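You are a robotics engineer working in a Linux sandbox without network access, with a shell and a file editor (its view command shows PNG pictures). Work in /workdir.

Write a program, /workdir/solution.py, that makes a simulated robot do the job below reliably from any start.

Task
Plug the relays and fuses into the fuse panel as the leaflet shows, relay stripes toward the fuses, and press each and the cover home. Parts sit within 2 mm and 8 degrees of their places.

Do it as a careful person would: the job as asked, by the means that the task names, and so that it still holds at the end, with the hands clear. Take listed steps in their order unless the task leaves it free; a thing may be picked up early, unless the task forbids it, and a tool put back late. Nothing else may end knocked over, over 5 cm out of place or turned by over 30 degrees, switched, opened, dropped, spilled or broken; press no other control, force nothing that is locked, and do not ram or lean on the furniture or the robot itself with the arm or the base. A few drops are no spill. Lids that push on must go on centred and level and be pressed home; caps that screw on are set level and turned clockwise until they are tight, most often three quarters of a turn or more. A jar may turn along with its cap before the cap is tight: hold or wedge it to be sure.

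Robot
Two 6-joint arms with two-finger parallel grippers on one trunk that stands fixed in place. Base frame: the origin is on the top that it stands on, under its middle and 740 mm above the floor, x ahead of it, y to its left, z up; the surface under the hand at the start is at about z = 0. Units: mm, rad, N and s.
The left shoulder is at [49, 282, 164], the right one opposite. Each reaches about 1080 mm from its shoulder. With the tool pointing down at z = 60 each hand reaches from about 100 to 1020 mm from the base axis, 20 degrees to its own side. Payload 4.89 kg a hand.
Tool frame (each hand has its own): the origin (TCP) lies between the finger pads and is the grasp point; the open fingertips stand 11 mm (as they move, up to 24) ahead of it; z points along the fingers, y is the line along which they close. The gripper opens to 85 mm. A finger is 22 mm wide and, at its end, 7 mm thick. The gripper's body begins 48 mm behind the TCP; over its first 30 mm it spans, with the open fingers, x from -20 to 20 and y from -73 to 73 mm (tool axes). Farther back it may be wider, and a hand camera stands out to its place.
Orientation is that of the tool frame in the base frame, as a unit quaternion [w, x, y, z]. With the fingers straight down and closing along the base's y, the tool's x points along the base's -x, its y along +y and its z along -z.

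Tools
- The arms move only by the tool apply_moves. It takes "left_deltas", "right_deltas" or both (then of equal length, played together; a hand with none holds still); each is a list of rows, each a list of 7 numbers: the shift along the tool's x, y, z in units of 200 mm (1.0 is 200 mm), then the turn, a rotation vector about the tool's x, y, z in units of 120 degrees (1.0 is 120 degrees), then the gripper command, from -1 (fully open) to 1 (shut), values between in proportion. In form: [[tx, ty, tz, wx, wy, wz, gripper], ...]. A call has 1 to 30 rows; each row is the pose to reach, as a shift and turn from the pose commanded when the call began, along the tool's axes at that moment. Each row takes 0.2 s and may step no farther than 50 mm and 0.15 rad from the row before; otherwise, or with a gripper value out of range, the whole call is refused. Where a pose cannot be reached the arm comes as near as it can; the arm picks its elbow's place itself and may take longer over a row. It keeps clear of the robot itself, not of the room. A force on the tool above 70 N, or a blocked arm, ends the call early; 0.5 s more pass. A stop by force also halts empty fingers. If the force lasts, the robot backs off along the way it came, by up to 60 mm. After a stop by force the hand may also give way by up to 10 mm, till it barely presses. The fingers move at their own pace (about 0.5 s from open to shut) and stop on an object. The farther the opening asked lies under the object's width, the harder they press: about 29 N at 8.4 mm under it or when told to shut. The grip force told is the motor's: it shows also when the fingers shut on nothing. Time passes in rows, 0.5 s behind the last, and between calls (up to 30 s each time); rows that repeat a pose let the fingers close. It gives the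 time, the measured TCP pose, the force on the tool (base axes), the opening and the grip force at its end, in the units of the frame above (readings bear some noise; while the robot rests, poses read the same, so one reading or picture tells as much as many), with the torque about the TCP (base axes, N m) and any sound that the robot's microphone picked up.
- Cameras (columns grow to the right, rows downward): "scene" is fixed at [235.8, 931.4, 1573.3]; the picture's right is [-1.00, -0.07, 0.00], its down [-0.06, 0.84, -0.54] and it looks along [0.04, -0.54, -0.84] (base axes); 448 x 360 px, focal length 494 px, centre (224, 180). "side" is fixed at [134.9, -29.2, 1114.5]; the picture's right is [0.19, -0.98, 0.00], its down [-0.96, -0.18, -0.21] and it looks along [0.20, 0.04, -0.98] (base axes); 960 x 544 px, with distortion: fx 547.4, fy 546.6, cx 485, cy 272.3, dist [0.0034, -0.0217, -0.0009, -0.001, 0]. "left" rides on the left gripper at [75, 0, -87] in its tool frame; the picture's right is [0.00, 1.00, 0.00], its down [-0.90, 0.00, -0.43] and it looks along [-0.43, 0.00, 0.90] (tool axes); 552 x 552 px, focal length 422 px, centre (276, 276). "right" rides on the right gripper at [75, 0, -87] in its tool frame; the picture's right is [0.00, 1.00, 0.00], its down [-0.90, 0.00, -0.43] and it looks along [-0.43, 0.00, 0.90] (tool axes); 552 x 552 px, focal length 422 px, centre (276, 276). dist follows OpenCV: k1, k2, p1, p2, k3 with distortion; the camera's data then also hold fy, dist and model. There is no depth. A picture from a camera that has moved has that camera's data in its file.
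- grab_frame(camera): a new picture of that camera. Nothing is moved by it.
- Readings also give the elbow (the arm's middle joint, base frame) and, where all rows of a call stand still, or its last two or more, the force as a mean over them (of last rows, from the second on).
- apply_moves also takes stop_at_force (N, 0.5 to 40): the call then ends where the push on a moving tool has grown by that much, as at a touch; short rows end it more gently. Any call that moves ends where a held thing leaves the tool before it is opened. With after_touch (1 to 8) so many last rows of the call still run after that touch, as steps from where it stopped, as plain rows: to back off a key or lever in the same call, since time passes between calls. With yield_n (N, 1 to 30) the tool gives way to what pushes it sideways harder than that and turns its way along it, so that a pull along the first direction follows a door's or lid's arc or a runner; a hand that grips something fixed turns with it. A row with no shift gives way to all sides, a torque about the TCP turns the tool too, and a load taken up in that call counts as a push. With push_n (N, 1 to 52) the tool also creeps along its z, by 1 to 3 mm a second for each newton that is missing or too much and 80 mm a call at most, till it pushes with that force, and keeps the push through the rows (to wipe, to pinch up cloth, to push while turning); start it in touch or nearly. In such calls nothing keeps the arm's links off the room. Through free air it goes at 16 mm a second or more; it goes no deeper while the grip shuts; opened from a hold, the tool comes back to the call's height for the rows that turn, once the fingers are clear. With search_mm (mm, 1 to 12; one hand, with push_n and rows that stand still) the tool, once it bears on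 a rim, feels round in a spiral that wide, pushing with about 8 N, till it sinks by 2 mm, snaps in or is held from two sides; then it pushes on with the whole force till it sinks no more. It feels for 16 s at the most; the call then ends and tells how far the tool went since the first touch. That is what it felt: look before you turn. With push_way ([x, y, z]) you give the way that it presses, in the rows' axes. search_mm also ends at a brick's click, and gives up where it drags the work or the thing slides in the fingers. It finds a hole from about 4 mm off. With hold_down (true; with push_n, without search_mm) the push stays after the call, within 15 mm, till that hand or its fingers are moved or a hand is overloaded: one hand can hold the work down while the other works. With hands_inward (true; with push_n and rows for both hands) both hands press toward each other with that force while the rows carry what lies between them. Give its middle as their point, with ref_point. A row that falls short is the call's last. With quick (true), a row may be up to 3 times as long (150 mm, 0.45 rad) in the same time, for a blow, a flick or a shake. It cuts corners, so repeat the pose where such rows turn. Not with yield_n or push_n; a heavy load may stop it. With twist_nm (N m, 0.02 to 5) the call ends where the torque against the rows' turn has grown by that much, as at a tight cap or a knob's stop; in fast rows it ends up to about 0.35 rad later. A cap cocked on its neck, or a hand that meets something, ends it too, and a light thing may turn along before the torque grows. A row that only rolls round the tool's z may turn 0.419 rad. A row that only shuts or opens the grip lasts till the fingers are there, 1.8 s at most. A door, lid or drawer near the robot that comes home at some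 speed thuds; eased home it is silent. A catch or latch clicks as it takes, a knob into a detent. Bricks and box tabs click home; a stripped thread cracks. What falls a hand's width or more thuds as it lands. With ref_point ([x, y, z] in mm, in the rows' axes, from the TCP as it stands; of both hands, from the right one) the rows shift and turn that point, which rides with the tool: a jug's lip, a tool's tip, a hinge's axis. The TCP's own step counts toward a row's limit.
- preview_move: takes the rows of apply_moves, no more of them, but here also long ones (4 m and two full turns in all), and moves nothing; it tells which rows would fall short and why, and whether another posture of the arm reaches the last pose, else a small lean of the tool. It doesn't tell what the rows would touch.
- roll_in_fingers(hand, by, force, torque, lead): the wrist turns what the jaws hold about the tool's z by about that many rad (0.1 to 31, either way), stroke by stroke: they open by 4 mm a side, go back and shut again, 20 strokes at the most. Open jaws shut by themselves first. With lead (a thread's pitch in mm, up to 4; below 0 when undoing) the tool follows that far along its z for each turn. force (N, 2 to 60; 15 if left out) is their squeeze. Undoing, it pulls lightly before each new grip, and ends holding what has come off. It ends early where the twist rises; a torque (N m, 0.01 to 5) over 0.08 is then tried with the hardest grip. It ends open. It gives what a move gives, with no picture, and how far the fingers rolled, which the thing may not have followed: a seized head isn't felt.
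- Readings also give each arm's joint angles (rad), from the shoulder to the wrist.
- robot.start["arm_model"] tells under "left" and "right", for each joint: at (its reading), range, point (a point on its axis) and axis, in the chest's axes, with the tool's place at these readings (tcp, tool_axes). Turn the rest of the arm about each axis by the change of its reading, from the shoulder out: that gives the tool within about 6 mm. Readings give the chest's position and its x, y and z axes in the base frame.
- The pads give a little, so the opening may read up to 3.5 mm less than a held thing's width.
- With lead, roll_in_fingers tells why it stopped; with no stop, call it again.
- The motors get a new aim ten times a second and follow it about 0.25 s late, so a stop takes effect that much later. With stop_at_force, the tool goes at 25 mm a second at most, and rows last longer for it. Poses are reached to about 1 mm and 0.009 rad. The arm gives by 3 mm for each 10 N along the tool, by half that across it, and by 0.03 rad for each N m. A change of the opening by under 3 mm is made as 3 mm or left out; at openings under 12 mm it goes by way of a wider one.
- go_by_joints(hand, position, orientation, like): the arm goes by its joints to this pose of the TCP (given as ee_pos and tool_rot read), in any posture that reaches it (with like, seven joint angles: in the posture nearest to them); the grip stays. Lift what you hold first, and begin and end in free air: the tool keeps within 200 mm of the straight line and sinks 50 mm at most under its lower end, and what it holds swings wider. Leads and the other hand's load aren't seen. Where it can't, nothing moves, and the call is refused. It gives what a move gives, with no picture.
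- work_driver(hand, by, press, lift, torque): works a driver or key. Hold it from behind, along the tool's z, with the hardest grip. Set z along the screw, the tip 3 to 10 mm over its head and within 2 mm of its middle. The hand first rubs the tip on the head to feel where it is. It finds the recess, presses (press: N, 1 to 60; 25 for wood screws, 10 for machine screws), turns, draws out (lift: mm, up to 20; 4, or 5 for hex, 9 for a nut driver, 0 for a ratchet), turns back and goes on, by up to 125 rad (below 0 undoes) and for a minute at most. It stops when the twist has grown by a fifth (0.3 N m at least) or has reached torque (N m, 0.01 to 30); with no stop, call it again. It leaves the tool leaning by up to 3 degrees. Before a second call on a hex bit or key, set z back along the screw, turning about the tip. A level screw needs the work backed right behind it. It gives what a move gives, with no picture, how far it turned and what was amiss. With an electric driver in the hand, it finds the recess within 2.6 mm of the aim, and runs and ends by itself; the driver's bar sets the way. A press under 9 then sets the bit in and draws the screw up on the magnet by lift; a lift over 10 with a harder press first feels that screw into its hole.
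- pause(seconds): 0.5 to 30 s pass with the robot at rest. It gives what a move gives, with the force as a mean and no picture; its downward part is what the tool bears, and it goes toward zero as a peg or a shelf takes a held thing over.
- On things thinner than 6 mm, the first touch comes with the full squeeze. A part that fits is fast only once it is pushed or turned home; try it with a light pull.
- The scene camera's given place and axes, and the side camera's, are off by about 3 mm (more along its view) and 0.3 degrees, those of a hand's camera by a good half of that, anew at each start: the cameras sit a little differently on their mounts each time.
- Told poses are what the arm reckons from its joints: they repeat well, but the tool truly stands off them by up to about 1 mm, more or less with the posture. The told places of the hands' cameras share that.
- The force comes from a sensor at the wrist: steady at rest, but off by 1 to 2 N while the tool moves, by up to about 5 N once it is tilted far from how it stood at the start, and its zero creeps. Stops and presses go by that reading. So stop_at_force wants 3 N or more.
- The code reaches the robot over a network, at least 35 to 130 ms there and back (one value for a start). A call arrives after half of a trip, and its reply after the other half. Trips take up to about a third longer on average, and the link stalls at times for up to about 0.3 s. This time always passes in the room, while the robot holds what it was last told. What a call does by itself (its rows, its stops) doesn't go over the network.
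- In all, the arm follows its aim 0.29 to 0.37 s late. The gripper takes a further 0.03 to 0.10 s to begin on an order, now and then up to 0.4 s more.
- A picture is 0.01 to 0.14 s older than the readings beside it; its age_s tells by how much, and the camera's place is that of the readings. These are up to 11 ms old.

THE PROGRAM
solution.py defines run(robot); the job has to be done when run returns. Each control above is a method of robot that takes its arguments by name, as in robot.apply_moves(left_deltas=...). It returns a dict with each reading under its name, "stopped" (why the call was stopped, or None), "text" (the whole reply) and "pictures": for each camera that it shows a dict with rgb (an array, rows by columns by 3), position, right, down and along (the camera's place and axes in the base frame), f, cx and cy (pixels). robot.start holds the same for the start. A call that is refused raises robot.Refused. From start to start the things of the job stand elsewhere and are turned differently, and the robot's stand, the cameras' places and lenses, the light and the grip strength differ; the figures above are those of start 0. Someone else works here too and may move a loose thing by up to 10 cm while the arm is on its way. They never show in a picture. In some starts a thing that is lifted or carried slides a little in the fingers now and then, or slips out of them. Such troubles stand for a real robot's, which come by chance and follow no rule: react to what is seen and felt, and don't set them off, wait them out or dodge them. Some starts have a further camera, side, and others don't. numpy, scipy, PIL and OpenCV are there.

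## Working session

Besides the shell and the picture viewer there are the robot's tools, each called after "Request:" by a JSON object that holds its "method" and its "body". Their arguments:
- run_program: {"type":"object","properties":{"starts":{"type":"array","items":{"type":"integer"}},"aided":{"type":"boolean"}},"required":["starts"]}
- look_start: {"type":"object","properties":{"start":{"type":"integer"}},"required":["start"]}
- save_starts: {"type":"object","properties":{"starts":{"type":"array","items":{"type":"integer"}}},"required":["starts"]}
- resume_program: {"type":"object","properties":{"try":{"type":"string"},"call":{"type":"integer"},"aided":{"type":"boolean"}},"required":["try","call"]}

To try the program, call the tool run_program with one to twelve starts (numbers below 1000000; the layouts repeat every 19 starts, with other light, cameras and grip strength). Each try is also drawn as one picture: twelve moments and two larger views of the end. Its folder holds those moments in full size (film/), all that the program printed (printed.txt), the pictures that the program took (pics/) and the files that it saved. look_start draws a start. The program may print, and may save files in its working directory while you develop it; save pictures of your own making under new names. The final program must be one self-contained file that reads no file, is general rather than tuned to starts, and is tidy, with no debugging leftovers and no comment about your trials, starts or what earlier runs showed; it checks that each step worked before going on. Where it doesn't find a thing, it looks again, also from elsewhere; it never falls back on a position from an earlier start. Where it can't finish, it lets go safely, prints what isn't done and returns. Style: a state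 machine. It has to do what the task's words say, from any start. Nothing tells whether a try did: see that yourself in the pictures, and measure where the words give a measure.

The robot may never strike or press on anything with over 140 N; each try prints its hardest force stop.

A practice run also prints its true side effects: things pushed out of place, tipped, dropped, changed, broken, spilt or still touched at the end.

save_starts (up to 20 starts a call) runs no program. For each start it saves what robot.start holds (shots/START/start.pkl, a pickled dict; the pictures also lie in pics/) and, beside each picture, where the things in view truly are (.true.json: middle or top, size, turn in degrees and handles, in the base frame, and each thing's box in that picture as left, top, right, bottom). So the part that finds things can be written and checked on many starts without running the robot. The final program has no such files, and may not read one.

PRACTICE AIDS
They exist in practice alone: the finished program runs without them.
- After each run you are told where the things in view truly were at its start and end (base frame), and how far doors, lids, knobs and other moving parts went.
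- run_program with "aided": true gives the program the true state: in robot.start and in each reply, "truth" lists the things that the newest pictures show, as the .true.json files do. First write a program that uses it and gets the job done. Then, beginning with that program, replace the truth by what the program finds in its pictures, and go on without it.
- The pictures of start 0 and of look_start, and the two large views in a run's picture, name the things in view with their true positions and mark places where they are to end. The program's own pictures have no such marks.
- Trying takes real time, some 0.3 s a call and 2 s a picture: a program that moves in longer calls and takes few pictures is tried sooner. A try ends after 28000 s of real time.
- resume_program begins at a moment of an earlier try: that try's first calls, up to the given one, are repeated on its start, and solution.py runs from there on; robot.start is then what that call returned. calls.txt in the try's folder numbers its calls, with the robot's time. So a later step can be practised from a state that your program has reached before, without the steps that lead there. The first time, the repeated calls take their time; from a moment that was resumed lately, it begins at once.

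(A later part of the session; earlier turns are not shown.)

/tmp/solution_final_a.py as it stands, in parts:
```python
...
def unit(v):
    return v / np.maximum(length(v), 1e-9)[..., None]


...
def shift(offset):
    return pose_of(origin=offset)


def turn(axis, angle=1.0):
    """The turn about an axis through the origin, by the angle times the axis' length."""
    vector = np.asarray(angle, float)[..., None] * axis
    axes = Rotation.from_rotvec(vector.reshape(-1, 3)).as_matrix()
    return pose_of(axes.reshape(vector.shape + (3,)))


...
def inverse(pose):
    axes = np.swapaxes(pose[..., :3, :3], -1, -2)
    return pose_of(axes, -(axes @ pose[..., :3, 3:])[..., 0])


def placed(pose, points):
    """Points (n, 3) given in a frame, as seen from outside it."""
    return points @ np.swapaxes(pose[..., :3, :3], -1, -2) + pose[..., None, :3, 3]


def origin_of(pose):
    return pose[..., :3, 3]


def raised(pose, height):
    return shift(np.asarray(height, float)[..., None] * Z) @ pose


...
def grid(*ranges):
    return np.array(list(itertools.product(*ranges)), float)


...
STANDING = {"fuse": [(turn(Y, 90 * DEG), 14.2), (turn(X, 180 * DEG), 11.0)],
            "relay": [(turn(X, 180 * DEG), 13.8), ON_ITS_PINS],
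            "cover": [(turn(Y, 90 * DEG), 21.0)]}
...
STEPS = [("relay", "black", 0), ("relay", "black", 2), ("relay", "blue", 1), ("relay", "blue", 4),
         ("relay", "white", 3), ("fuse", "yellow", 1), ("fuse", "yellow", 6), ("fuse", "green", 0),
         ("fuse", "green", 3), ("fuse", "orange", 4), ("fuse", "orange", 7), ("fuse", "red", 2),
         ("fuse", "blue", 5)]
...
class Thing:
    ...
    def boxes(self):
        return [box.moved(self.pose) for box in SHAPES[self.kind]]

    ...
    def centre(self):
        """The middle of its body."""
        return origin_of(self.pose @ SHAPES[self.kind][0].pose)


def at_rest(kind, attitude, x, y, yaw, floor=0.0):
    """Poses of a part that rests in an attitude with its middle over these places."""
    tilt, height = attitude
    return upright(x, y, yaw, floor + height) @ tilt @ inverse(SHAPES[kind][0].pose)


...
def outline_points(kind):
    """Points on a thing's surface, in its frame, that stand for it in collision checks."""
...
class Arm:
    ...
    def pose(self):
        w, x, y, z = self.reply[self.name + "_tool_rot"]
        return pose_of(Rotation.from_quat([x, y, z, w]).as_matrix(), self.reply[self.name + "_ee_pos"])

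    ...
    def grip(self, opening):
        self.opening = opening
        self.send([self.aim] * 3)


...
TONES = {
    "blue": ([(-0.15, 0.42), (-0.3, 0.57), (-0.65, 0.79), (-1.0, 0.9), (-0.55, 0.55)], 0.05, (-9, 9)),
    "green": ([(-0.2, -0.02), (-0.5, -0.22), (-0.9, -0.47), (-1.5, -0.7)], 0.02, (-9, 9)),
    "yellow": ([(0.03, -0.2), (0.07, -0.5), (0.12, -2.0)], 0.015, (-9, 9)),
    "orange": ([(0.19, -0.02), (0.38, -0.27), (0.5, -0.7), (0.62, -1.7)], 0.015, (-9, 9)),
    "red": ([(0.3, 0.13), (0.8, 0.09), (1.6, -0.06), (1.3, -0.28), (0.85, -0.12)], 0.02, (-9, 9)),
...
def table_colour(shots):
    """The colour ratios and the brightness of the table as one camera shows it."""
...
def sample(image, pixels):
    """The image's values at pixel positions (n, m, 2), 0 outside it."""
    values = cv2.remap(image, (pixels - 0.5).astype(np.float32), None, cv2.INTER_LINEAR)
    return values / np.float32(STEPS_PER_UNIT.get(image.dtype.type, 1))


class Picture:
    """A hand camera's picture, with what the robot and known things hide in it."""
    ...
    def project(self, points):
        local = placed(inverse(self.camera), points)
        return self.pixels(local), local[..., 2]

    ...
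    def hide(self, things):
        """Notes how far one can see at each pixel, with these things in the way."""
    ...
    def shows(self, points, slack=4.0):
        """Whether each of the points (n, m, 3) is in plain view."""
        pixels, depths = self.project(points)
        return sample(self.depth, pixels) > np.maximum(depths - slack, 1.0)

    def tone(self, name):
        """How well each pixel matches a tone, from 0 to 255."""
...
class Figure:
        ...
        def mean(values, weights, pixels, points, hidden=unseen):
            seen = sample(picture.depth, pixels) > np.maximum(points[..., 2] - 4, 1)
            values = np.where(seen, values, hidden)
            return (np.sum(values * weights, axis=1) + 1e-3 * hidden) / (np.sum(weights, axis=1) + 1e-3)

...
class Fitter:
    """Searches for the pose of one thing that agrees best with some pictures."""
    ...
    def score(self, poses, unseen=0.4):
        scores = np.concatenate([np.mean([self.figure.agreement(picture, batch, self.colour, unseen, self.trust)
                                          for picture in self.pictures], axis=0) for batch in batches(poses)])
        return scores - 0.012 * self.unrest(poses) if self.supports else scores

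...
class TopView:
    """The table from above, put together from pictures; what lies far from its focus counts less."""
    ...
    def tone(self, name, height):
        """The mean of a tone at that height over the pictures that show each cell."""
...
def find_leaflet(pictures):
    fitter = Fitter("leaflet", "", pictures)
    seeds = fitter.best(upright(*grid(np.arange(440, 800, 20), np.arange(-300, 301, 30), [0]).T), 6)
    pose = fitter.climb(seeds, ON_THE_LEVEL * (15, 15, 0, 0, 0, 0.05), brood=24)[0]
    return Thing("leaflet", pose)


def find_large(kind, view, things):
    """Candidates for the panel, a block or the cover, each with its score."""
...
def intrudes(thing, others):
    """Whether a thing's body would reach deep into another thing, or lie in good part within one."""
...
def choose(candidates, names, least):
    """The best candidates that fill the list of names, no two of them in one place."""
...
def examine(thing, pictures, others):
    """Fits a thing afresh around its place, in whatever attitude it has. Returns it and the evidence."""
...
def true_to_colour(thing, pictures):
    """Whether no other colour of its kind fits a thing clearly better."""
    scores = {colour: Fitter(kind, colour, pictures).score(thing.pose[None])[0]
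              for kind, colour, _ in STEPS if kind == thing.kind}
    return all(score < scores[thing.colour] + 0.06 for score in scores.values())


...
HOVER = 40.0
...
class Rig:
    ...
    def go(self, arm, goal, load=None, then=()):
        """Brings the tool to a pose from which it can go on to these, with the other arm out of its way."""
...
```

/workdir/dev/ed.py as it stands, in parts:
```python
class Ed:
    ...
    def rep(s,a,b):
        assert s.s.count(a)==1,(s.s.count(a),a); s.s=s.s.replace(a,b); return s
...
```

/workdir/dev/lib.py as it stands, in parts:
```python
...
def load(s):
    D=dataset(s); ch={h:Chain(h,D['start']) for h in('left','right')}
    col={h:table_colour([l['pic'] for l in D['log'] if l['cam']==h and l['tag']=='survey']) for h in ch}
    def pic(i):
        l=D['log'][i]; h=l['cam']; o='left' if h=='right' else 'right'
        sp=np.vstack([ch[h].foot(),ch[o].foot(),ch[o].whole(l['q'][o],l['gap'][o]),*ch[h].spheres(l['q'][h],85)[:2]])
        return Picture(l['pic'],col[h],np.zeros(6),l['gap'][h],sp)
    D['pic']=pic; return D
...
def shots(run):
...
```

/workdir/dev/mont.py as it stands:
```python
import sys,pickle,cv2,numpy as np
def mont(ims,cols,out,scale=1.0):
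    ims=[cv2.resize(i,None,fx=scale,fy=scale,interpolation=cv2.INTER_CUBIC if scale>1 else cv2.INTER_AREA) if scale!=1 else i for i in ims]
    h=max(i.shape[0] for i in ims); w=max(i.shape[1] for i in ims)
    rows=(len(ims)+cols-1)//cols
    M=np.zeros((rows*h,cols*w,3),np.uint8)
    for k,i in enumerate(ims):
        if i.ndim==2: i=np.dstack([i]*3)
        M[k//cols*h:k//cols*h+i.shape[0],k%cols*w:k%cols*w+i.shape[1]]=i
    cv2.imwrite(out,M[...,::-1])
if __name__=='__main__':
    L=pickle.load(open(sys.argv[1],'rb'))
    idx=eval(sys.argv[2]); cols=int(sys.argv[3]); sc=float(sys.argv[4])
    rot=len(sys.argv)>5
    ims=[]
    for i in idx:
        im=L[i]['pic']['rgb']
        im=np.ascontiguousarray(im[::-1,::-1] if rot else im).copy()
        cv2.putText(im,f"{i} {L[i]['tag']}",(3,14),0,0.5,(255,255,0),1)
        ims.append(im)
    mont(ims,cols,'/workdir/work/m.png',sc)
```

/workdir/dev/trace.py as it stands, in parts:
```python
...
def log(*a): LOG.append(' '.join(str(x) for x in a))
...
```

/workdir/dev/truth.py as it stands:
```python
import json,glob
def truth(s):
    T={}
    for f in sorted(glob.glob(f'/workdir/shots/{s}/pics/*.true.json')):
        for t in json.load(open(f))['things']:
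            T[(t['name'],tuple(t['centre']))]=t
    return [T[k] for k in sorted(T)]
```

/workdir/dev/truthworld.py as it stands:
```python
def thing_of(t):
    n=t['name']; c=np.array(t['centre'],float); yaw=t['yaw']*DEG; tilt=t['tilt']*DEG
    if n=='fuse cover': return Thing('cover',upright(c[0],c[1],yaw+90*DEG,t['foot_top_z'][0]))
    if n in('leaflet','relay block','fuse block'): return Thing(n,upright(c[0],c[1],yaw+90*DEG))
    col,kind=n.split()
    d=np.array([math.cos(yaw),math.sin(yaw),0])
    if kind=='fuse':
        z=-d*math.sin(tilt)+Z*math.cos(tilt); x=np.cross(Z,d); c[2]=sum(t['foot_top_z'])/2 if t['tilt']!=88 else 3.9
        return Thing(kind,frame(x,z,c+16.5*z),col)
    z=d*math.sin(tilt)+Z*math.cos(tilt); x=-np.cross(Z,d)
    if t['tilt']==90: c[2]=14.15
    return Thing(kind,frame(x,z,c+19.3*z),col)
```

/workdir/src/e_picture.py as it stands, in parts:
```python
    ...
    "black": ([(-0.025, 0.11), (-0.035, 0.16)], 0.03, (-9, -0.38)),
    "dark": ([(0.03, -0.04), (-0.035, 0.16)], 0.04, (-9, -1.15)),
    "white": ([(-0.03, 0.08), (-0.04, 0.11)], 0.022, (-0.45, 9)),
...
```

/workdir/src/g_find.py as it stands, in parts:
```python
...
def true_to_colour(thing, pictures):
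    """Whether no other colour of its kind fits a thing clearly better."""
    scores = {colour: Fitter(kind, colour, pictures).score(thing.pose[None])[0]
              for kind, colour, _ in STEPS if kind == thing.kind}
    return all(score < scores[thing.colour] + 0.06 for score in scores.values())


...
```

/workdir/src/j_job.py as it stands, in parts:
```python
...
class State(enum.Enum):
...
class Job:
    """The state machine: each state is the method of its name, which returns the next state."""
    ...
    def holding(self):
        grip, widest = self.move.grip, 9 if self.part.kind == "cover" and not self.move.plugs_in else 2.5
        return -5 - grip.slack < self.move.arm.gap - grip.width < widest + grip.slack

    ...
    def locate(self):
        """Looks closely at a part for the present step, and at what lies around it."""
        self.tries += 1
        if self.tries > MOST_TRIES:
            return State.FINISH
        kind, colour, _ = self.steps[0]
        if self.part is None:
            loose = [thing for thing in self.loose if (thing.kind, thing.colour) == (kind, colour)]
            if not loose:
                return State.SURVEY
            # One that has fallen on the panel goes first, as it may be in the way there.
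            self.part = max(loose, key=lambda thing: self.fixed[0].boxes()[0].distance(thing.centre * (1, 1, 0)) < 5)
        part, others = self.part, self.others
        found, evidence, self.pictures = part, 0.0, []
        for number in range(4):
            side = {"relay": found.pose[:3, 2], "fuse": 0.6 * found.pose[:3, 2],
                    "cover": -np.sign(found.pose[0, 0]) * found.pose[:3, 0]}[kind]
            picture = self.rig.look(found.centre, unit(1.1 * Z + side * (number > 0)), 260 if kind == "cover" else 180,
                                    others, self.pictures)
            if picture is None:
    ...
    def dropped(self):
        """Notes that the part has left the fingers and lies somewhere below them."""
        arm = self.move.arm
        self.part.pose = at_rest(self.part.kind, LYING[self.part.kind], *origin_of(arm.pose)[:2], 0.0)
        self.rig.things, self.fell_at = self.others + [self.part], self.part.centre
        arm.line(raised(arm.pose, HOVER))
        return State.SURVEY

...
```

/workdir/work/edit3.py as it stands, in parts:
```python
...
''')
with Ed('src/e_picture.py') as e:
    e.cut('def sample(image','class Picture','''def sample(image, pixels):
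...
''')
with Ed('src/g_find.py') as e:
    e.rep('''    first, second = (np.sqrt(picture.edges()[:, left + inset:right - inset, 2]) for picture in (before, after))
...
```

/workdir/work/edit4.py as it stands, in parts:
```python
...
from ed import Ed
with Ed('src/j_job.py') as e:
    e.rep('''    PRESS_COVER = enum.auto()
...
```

```bash
cd /workdir && cat >> dev/lib.py <<'E'
def runpics(run):
    import os
    F={int(os.path.basename(f).split('_')[0]):f for f in glob.glob(f'/workdir/runs/{run}/pics/*.png') if '000_' not in f}
    def shot(n):
        c=json.load(open(F[n][:-4]+'.json')); c['rgb']=np.ascontiguousarray(cv2.imread(F[n])[...,::-1]); c['position']=np.array(c['position']); c['cam']='left' if 'left' in F[n] else 'right'; return c
    first=[shot(n) for n in sorted(F)[:14]]
    col={h:table_colour([s for s in first if s['cam']==h]) for h in('left','right')}
    def pic(n,things=()):
        s=shot(n); P=Picture(s,col[s['cam']],np.zeros(6),85,np.array([[0,0,-999,1.]])); P.hide(things); return P
    return F,shot,pic
E
cat > dev/c309.py <<'E'
exec(open('/workdir/dev/lib.py').read())
F,shot,pic=runpics('046_start309')
scan=[n for n in sorted(F) if 353<=n<=397]
print(scan)
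P=[pic(n) for n in sorted(F)[:14]]
leaf=find_leaflet(P); [p.hide([leaf]) for p in P]
panel=choose(find_large('panel',TopView(P),[leaf]),['panel'],0.5)[0]
things=[panel,leaf]; [p.hide(things) for p in P]
bl=["relay block","fuse block"]
things+=choose([f for k in bl for f in find_large(k,TopView(P),things)],bl,0.45)
for t in things: print(t.name,t.centre)
pickle.dump([(t.kind,t.pose) for t in things],open('/tmp/t309.pkl','wb'))
for views in ([403,410,413,416],[529,533,536,541]):
  part=Thing('relay',at_rest('relay',STANDING['relay'][0],225,185,0,21),'black')
  ps=[]
  for n in views:
    ps.append(pic(n,things)); part,ev=examine(part,ps,things)
    print(n,part.centre,part.pose[:3,2],'ev %.2f'%ev,part.facing_known,intrudes(part,things[:2]),true_to_colour(part,ps))
E
python3 dev/c309.py; cat dev/evalplan.py; cat dev/fake.py | head -50
```

```text
[353, 356, 359, 364, 368, 373, 376, 381, 388, 397]
panel [ 214.91 -108.82   13.  ]
leaflet [ 583.09 -108.92   95.  ]
fuse block [ 219.59 -382.78   10.5 ]
relay block [218.23 176.95  10.5 ]
403 [223.98 185.78  37.28] [ 0.03 -0.11 -0.99] ev 0.78 False False True
410 [223.7  185.24  34.54] [-0.03 -0.07 -1.  ] ev 0.59 False False True
413 [225.03 184.27  34.8 ] [ 0.  0. -1.] ev 0.52 False False False
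416 [224.31 184.94  34.8 ] [-0.  0. -1.] ev 0.50 False False False
529 [223.2  186.52  34.8 ] [ 0. -0. -1.] ev 0.77 False False True
533 [224.43 186.42  35.66] [ 0.14  0.05 -0.99] ev 0.63 False False True
536 [223.83 185.56  34.8 ] [ 0.  0. -1.] ev 0.55 False False False
541 [223.83 186.    34.8 ] [ 0.  0. -1.] ev 0.56 False False False
exec(open('/workdir/dev/fake.py').read())
for s in eval(sys.argv[1]):
    job=world(s); t0=time.time(); out=[]
    while job.steps:
        k,c,_=job.steps[0]; loose=[t for t in job.rig.things if (t.kind,t.colour)==(k,c) and t not in job.fixed]
        job.part=loose[0]; where=job.part.centre[:2].round(); seq,ok=simulate(job)
        out.append('+'.join(seq)+('' if ok else f'[FAIL {job.part.name} {where}]'))
        job.part.pose=job.home(job.rig.arms[0]); job.fixed.append(job.part); job.steps=job.steps[1:]; job.failures=[]
    print(s,'%.0fs'%(time.time()-t0),*out,flush=True)
exec(open('/workdir/dev/lib.py').read())
class FakeRobot:
    def __init__(s,start): s.start=start
def world(s):
    D=dataset(s); old=pickle.load(open(f'/workdir/work/things{s}.pkl','rb'))
    panel=[t for t in old if t.kind=='panel'][0]
    things=[thing_of(t) for t in D['truth']]+[panel]
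    things=[t for t in things if abs(t.centre[1])<600]
    for k in ('relay block','fuse block','leaflet'):
        if not any(t.kind==k for t in things): things+=[t for t in old if t.kind==k]
    for t in things: t.facing_known=True
    job=Job(FakeRobot(D['start'])); lf=[t for t in things if t.kind=='leaflet'][0]
    job.rig.things=things; job.fixed=[panel,lf]; job.panels={a:panel.pose for a in job.rig.arms}
    job.rig.keep_out=[WALL.moved(lf.pose)]+[b.moved(panel.pose) for b in NEXT_TABLES]
    return job
def simulate(job,most=6,routes=True):
    out=[]
    for n in range(most):
        t0=time.time(); job.tries=n+1; WAY.clear(); st=job.plan(); m=job.move; dt=time.time()-t0
        if st is not State.APPROACH: return out+['NONE'],False
        tool=job.part.pose@m.grasp; tag=('i' if m.plugs_in else 'F' if m.opening else 'D')+m.arm.name[0]+'%.0f'%(np.arccos(min(1,-tool[2,2]))/DEG)+('' if WAY['m']==55 else '/%d'%WAY['m'])
        if m.opening and not m.plugs_in and m.goal[2,2]>0.9: tag+='up'
        if routes:
            arm=m.arm; ok=False
            for op,margin,q in itertools.product((85,m.opening),SELF_MARGINS,PARKINGS):
                arm.aim=arm.chain.tool(PARKINGS[0]); arm.opening=op; arm.reply=dict(arm.reply); arm.reply[arm.name+'_finger_gap']=op
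                if job.rig.route(arm,raised(tool,HOVER),q,margin) is not None: ok=True; break
            if not ok: out.append(tag+'!go'); job.failures.append((arm,tool)); continue
            if m.opening:
                arm.aim=raised(tool,HOVER); arm.opening=0; arm.reply=dict(arm.reply); arm.reply[arm.name+'_finger_gap']=28
                al=job.rig.things; job.rig.things=job.others; load=placed(inverse(m.grasp),outline_points(job.part.kind)); path=None
                for margin,q in itertools.product(SELF_MARGINS,PARKINGS):
                    path=job.rig.route(arm,raised(m.goal@m.grasp,HOVER),q,margin,load)
                    if path is not None: break
                job.rig.things=al; arm.reply[arm.name+'_finger_gap']=85
                if path is None: out.append(tag+'!carry'); job.failures.append((arm,m.goal@m.grasp)); continue
                if path[:,2,3].max()>150: tag+='^%d'%path[:,2,3].max()
        out.append(tag+('(%.0fs)'%dt if dt>15 else ''))
        if m.plugs_in: job.part.pose=m.goal; return out,True
        job.part.pose=m.goal if m.opening else between(job.part.pose,m.goal,0.9)
        if not m.opening and job.part.kind=='fuse' and abs(job.part.pose[2,1])<0.3:
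            c=job.part.centre; job.part.pose=at_rest('fuse',LYING['fuse'],*c[:2],heading(job.part.pose[:3,1])+np.pi/2,floor_under(c,job.others))
    return out,False
WAY={}
_room=Rig.room
def _r(s,arm,margin,*a,**k):
    if a: WAY['m']=margin
    return _room(s,arm,margin,*a,**k)
Rig.room=_r
```

```bash
cd /workdir && cat > dev/c309b.py <<'E'
exec(open('/workdir/dev/lib.py').read())
F,shot,pic=runpics('046_start309')
things=[Thing(*t) for t in pickle.load(open('/tmp/t309.pkl','rb'))]
ims=[]
for views in ([403,410,413,416],[529,533,536,541]):
  part=Thing('relay',at_rest('relay',STANDING['relay'][0],225,185,0,21),'black')
  ps=[pic(n,things) for n in views]
  part,ev=examine(part,ps,things)
  for n,p in zip(views,ps):
    print(n,{c:round(Fitter('relay',c,[p]).score(part.pose[None])[0],2) for c in('black','blue','white')})
    u,v=p.project(part.centre[None])[0][0].astype(int)
    rgb=shot(n)['rgb']
    ims+=[x[v-70:v+70,u-70:u+70] for x in (np.uint8(255*(rgb/255.)**0.6),p.tone('black'))]
    b=part.boxes()[0]
    for ax,sg in itertools.product((0,1),(-1,1)):
        nrm=sg*b.pose[:3,ax]
        if unit(p.eye-part.centre)@nrm>0.25:
            px=p.project((part.centre+nrm*14)[None,None])[0]
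            print('    face',sample(np.float32(p.chroma),px)[0,0],sample(p.light,px)[0,0].round(2))
mont(ims,8,'work/m.png',1.2)
E
python3 dev/c309b.py
```

```text
403 {'black': np.float64(0.62), 'blue': np.float64(0.52), 'white': np.float64(0.58)}
410 {'black': np.float64(0.4), 'blue': np.float64(0.35), 'white': np.float64(0.49)}
    face [ 0.16 -0.11] -1.4
413 {'black': np.float64(0.48), 'blue': np.float64(0.41), 'white': np.float64(0.56)}
    face [ 0.12 -0.09] -1.4
416 {'black': np.float64(0.49), 'blue': np.float64(0.4), 'white': np.float64(0.6)}
    face [ 0.19 -0.13] -1.43
529 {'black': np.float64(0.7), 'blue': np.float64(0.59), 'white': np.float64(0.7)}
533 {'black': np.float64(0.43), 'blue': np.float64(0.37), 'white': np.float64(0.62)}
    face [ 0.18 -0.12] -1.8
    face [ 0.22 -0.35] -1.24
536 {'black': np.float64(0.49), 'blue': np.float64(0.42), 'white': np.float64(0.62)}
    face [ 0.13 -0.08] -1.66
541 {'black': np.float64(0.61), 'blue': np.float64(0.56), 'white': np.float64(0.75)}
    face [ 0.2  -0.26] -1.71
```

View /workdir/work/m.png

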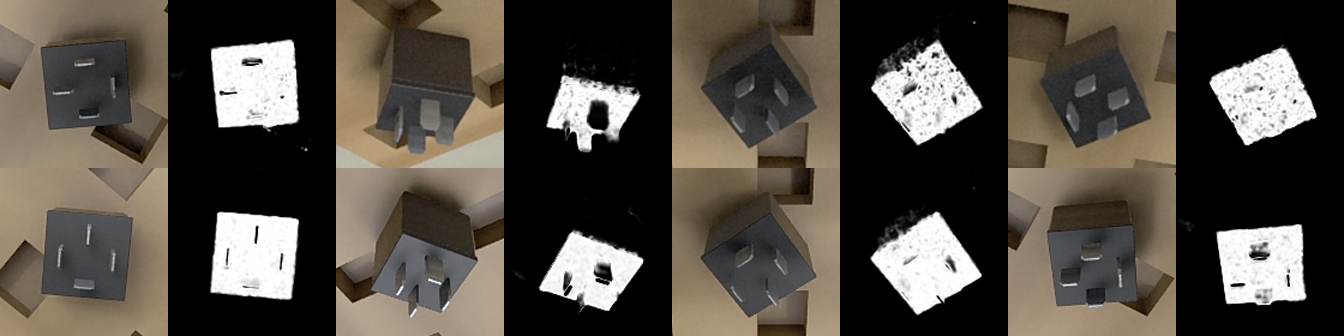

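```bash
cd /workdir && cat dev/stress.py; echo ------; cat dev/stress2.py; echo -----; cat dev/evalodd.py; ls -la work/*.pkl | awk '{print $5,$9}' | tail -30; df -h /workdir | tail -1; nproc; free -m | head -2
```

```text
# ---- experiment: let parts go on their way now and then
import random
_rnd=random.Random()
def _carry(self):
    move,arm=self.move,self.move.arm
    if _rnd.random()>(0.3 if move.plugs_in else 0.15) or CUR.get('dropped',{}).get(len(self.steps),0)>=1: return _old_carry(self)
    CUR.setdefault('dropped',{})[len(self.steps)]=1
    load = placed(inverse(move.grasp), outline_points(self.part.kind)); tool=move.goal@move.grasp
    follow=arm.follow; did=[]
    def part(path):
        if not arm.opening and arm.gap>20:
            i=int(_rnd.uniform(0.25,0.97)*len(path)); did.append(1)
            follow(path[:i+1]); log('    INDUCED drop at',origin_of(arm.pose).round())
            arm.opening=arm.gap+14; arm.send([path[min(i+k,len(path)-1)] for k in (1,2,3,3)]); arm.grip(0); return False
        return follow(path)
    arm.follow=part
    self.rig.go(arm, raised(tool, HOVER), load, [tool]); del arm.follow
    return self.dropped() if did else _old_carry(self)
_old_carry=Job.carry; Job.carry=_carry
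------

# ---- experiment: let parts go over the panel
import random
_rnd=random.Random()
DROPS={1:1,4:2,9:1,10:1,11:1,12:2}
def _carry(self):
    move,arm=self.move,self.move.arm; n=len(STEPS)+1-len(self.steps); D=CUR.setdefault('dropped',{})
    if not move.plugs_in or D.get(n,0)>=DROPS.get(n,0): return _old_carry(self)
    load = placed(inverse(move.grasp), outline_points(self.part.kind)); tool=move.goal@move.grasp
    at=placed(self.fixed[0].pose,np.array([[_rnd.uniform(-35,35),_rnd.uniform(-90,90),0]]))[0]
    off=(at-origin_of(move.goal))*(1,1,0)
    if not (self.holding() and self.rig.go(arm, shift(off)@raised(tool, HOVER+_rnd.uniform(5,35))@turn(Y,_rnd.uniform(-0.4,0.4)), load) and self.holding()): return _old_carry(self)
    D[n]=D.get(n,0)+1; log('    INDUCED drop at',origin_of(arm.pose).round())
    arm.grip(arm.gap+14); arm.grip(0)
    return self.dropped()
MOST_SURVEYS,MOST_TRIES=6,20
_old_carry=Job.carry; Job.carry=_carry
-----
exec(open('/workdir/dev/lib.py').read())
O=pickle.load(open('work/odd.pkl','rb')); k,n=int(sys.argv[1]),2; bad=0; T=0
def mk(s):
    p=dict(s['pic']); p['rgb']=cv2.imdecode(p['jpg'],1); P=Picture(p,s['colour'],s['err'],s['gap'],s['spheres']); P.hide([Thing(*t) for t in s['things']]); return P
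for num,o in list(enumerate(O))[k::n]:
    P=[mk(s) for s in o['S']]; s=o['S'][0]; others=[Thing(*t) for t in s['things']]; part=Thing(*s['part']); t=o['truth']; res=[]
    for rep in range(1 if o['flat'] else 3):
        t0=time.time(); f,ev=examine(part,P[:1],others); f,ev=examine(f if ev>LEAST_EVIDENCE[part.kind] else part,P,others); T+=time.time()-t0
        mid=placed(f.pose,np.array([[0,0,-16.5 if f.kind=='fuse' else -19.3]]))[0]; d=length(mid-t['centre']); a=abs(np.arccos(np.clip(f.pose[2,2],-1,1))/DEG-t['tilt'])
        res.append((d,a,ev))
    wrong=sum(d>3.5 or a>9 for d,a,ev in res); bad+=wrong
    if wrong or min(r[2] for r in res)<LEAST_EVIDENCE[part.kind]: print(num,o['run'],o['i'],part.name,t['centre'],t['tilt'],' '.join('%.0f/%.0f/%.2f'%r for r in res))
print('bad',bad,'time %.0f'%T)
481239 work/colours.pkl
31798082 work/odd.pkl
11138 work/sides.pkl
3561 work/things0.pkl
3561 work/things1.pkl
3561 work/things10.pkl
3561 work/things12.pkl
3561 work/things13.pkl
3561 work/things18.pkl
3561 work/things2.pkl
3561 work/things3.pkl
3561 work/things4.pkl
3561 work/things5.pkl
3561 work/things6.pkl
3561 work/things8.pkl
3561 work/things9.pkl
/dev/vda        252G   20G   62G  24% /
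2
               total        used        free      shared  buff/cache   available
Mem:            3984         406        3355          13         494        3578
```

```bash
cd /workdir && cat > dev/sides.py <<'E'
exec(open('/workdir/dev/lib.py').read())
# brightness and chroma of upright faces of relays, from APPROACH/LOCATE pictures whose pose was then used
out=[]
for f in sorted(glob.glob('/workdir/runs/04[3-5]*/shots.pkl')):
    run=f.split('/')[-2]; S,pic=shots(run)
    for i,s in enumerate(S[:-1]):
        if s['state']=='LOCATE' and S[i+1]['state']=='APPROACH' and s['part'][0]=='relay':
            part=Thing(*S[i+1]['part'])
            for j in (i-1,i):
                if S[j]['state']!='LOCATE': continue
                p=pic(j); b=part.boxes()[0]
                for ax,sg in itertools.product((0,1,2),(-1,1)):
                    n=sg*b.pose[:3,ax]
                    if abs(n[2])<0.5 and unit(p.eye-part.centre)@n>0.25 and (ax,sg)!=(2,-1):
                        a,c=[b.pose[:3,k] for k in range(3) if k!=ax]
                        pts=(part.centre+14*n+grid((-9,-3,3,9),(-9,-3,3,9),[0])@np.array([a,c,n]))[None]
                        if p.shows(pts).mean()>0.9:
                            px=p.project(pts)[0]
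                            out.append((run,j,part.colour,ax==2,part.centre[2],*np.median(sample(np.float32(p.chroma),px)[0],axis=0),np.median(sample(p.light,px))))
pickle.dump(out,open('/tmp/sides.pkl','wb'))
for c in('black','white','blue'):
    for top in(False,True):
        A=np.array([o[4:] for o in out if o[2]==c and o[3]==top])
        if len(A): print(c,'top' if top else 'side',len(A),'light pct',np.percentile(A[:,3],[0,2,10,50,90,98,100]),'high:',A[A[:,0]>25][:,1:].round(2).tolist()[:8])
E
timeout 560 python3 dev/sides.py
```

```text
black side 16 light pct [-1.65 -1.62 -1.54 -1.26 -0.93 -0.78 -0.73] high: []
black top 89 light pct [-1.44 -1.17 -0.82 -0.49 -0.17 -0.07 -0.03] high: [[-0.02, 0.04, -0.37], [-0.02, 0.06, -0.33]]
white side 10 light pct [-0.56 -0.56 -0.55 -0.26  0.03  0.06  0.07] high: [[-0.01, 0.05, 0.07]]
white top 38 light pct [-1.22 -1.19 -0.93 -0.74 -0.47 -0.35 -0.34] high: []
blue side 22 light pct [-1.28 -1.25 -1.19 -0.79 -0.51 -0.46 -0.44] high: []
blue top 64 light pct [-1.17 -0.9  -0.82 -0.54 -0.22 -0.13 -0.02] high: []
```

```bash
cd /workdir && cat > dev/c309c.py <<'E'
exec(open('/workdir/dev/lib.py').read())
F,shot,pic=runpics('046_start309')
ims=[]
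for n in (410,533,541,247,190):
    p=pic(n); u,v=p.project(np.array([[225,185,30.]]))[0][0].astype(int); r=150 if n!=190 else 90
    u,v=np.clip([u,v],r,552-r)
    a=p.tone('black'); old=TONES['dark']
    TONES['dark']=([(0.19,-0.16),(0.03,-0.04),(-0.035,0.16)],0.04,(-9,-1.15)); b=pic(n).tone('black'); TONES['dark']=old
    ims.append([cv2.resize(x[v-r:v+r,u-r:u+r],(260,260)) for x in (np.uint8(255*(shot(n)['rgb']/255.)**0.6),a,b)])
mont([x[k] for k in range(3) for x in ims],5,'work/m.png')
E
python3 dev/c309c.py
```

```text
(no output)
```

View /workdir/work/m.png

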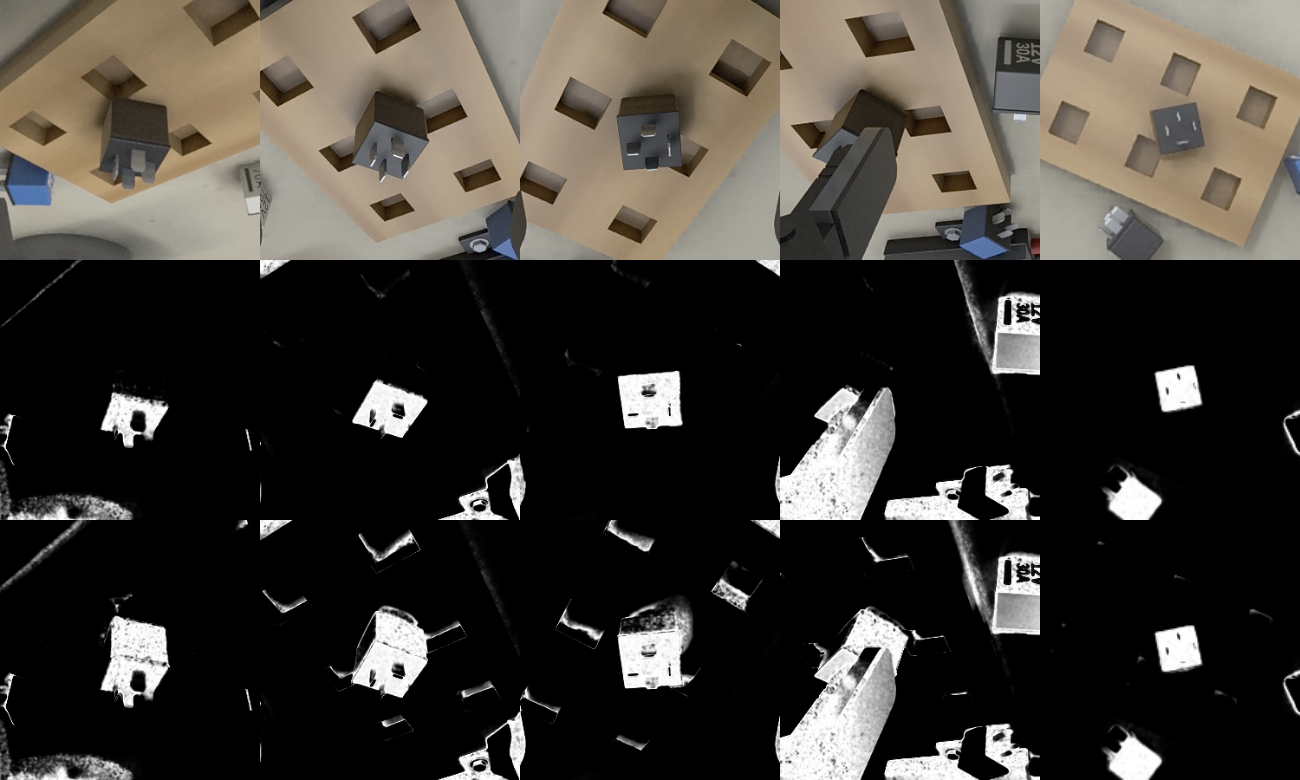

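```bash
cd /workdir && python3 - <<'E'
import sys; sys.path.insert(0,'dev')
from ed import Ed
with Ed('src/e_picture.py') as e:
    e.rep('"dark": ([(0.03, -0.04), (-0.035, 0.16)], 0.04, (-9, -1.15)),','"dark": ([(0.19, -0.16), (0.03, -0.04), (-0.035, 0.16)], 0.04, (-9, -1.15)),')
with Ed('src/g_find.py') as e:
    e.rep('''    """Whether no other colour of its kind fits a thing clearly better."""''','''    """Whether no other colour of its kind fits a thing clearly better. Upside down, it shows too little to tell."""''')
    e.rep('''    return all(score < scores[thing.colour] + 0.06 for score in scores.values())''','''    return thing.pose[2, 2] < -0.7 or all(score < scores[thing.colour] + 0.06 for score in scores.values())''')
with Ed('src/j_job.py') as e:
    e.rep('''            if not loose:
                return State.SURVEY
            # One''','''            if not loose:
                self.phantoms = []
                return State.SURVEY
            # One''')
E
python3 dev/c309.py | tail -8; (python3 dev/evalodd.py 0 > /tmp/o0.txt & python3 dev/evalodd.py 1 > /tmp/o1.txt; wait); cat /tmp/o0.txt /tmp/o1.txt
cat > dev/stress3.py <<'E'

# ---- experiment: let parts go over the relay block
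import random
_rnd=random.Random()
DROPS={0:2,1:1,2:2,4:2,5:1,6:1}
def _carry(self):
    move,arm=self.move,self.move.arm; n=len(STEPS)+1-len(self.steps); D=CUR.setdefault('dropped',{})
    if not move.plugs_in or D.get(n,0)>=DROPS.get(n,0): return _old_carry(self)
    load = placed(inverse(move.grasp), outline_points(self.part.kind)); tool=move.goal@move.grasp
    block=[t for t in self.rig.things if t.kind=='relay block']
    for _ in range(5):
        if not block: break
        at=placed(block[0].pose,np.array([[_rnd.uniform(-45,45),_rnd.uniform(-70,70),0]]))[0]
        off=(at-origin_of(move.goal))*(1,1,0)
        to=shift(off)@raised(tool, HOVER+_rnd.uniform(10,50))@turn(Y,_rnd.uniform(-0.5,0.5))
        if self.holding() and self.rig.go(arm, to, load) and self.holding():
            D[n]=D.get(n,0)+1; log('    INDUCED drop at',origin_of(arm.pose).round())
            arm.grip(arm.gap+14); arm.grip(0)
            return self.dropped()
    return _old_carry(self)
MOST_SURVEYS,MOST_TRIES=6,24
STOP_AFTER=7
_old_carry=Job.carry; Job.carry=_carry
E
./build.sh dev/trace.py dev/stress3.py
```

```text
403 [223.99 186.68  34.8 ] [-0. -0. -1.] ev 0.74 False False True
410 [224.67 185.2   35.15] [ 0.07 -0.12 -0.99] ev 0.66 False False True
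413 [225.   184.32  34.8 ] [ 0.  0. -1.] ev 0.59 False False True
416 [224.32 184.87  34.8 ] [-0.  0. -1.] ev 0.59 False False True
529 [223.2  186.51  34.8 ] [ 0. -0. -1.] ev 0.77 False False True
533 [223.58 186.58  34.8 ] [-0.  0. -1.] ev 0.66 False False True
536 [223.79 185.66  34.8 ] [ 0.  0. -1.] ev 0.64 False False True
541 [223.84 186.27  34.8 ] [-0. -0. -1.] ev 0.63 False False True
10 019_start18 33 black relay [381.0, 192.0, 20.0] 113 2/11/0.69 2/15/0.67 2/10/0.69
20 022_start208 28 black relay [381.0, 192.0, 20.0] 113 3/9/0.68 3/9/0.68 8/57/0.60
bad 6 time 190
5 019_start10 157 orange fuse [349.0, -108.0, 8.0] 104 4/16/0.63 4/16/0.63 4/16/0.63
11 019_start18 39 black relay [382.0, 190.0, 21.0] 115 14/42/0.61 1/1/0.70 1/1/0.70
39 022_start217 289 red fuse [192.0, -20.0, 39.0] 9 2/4/0.80 2/5/0.80 5/29/0.79
bad 5 time 191
```

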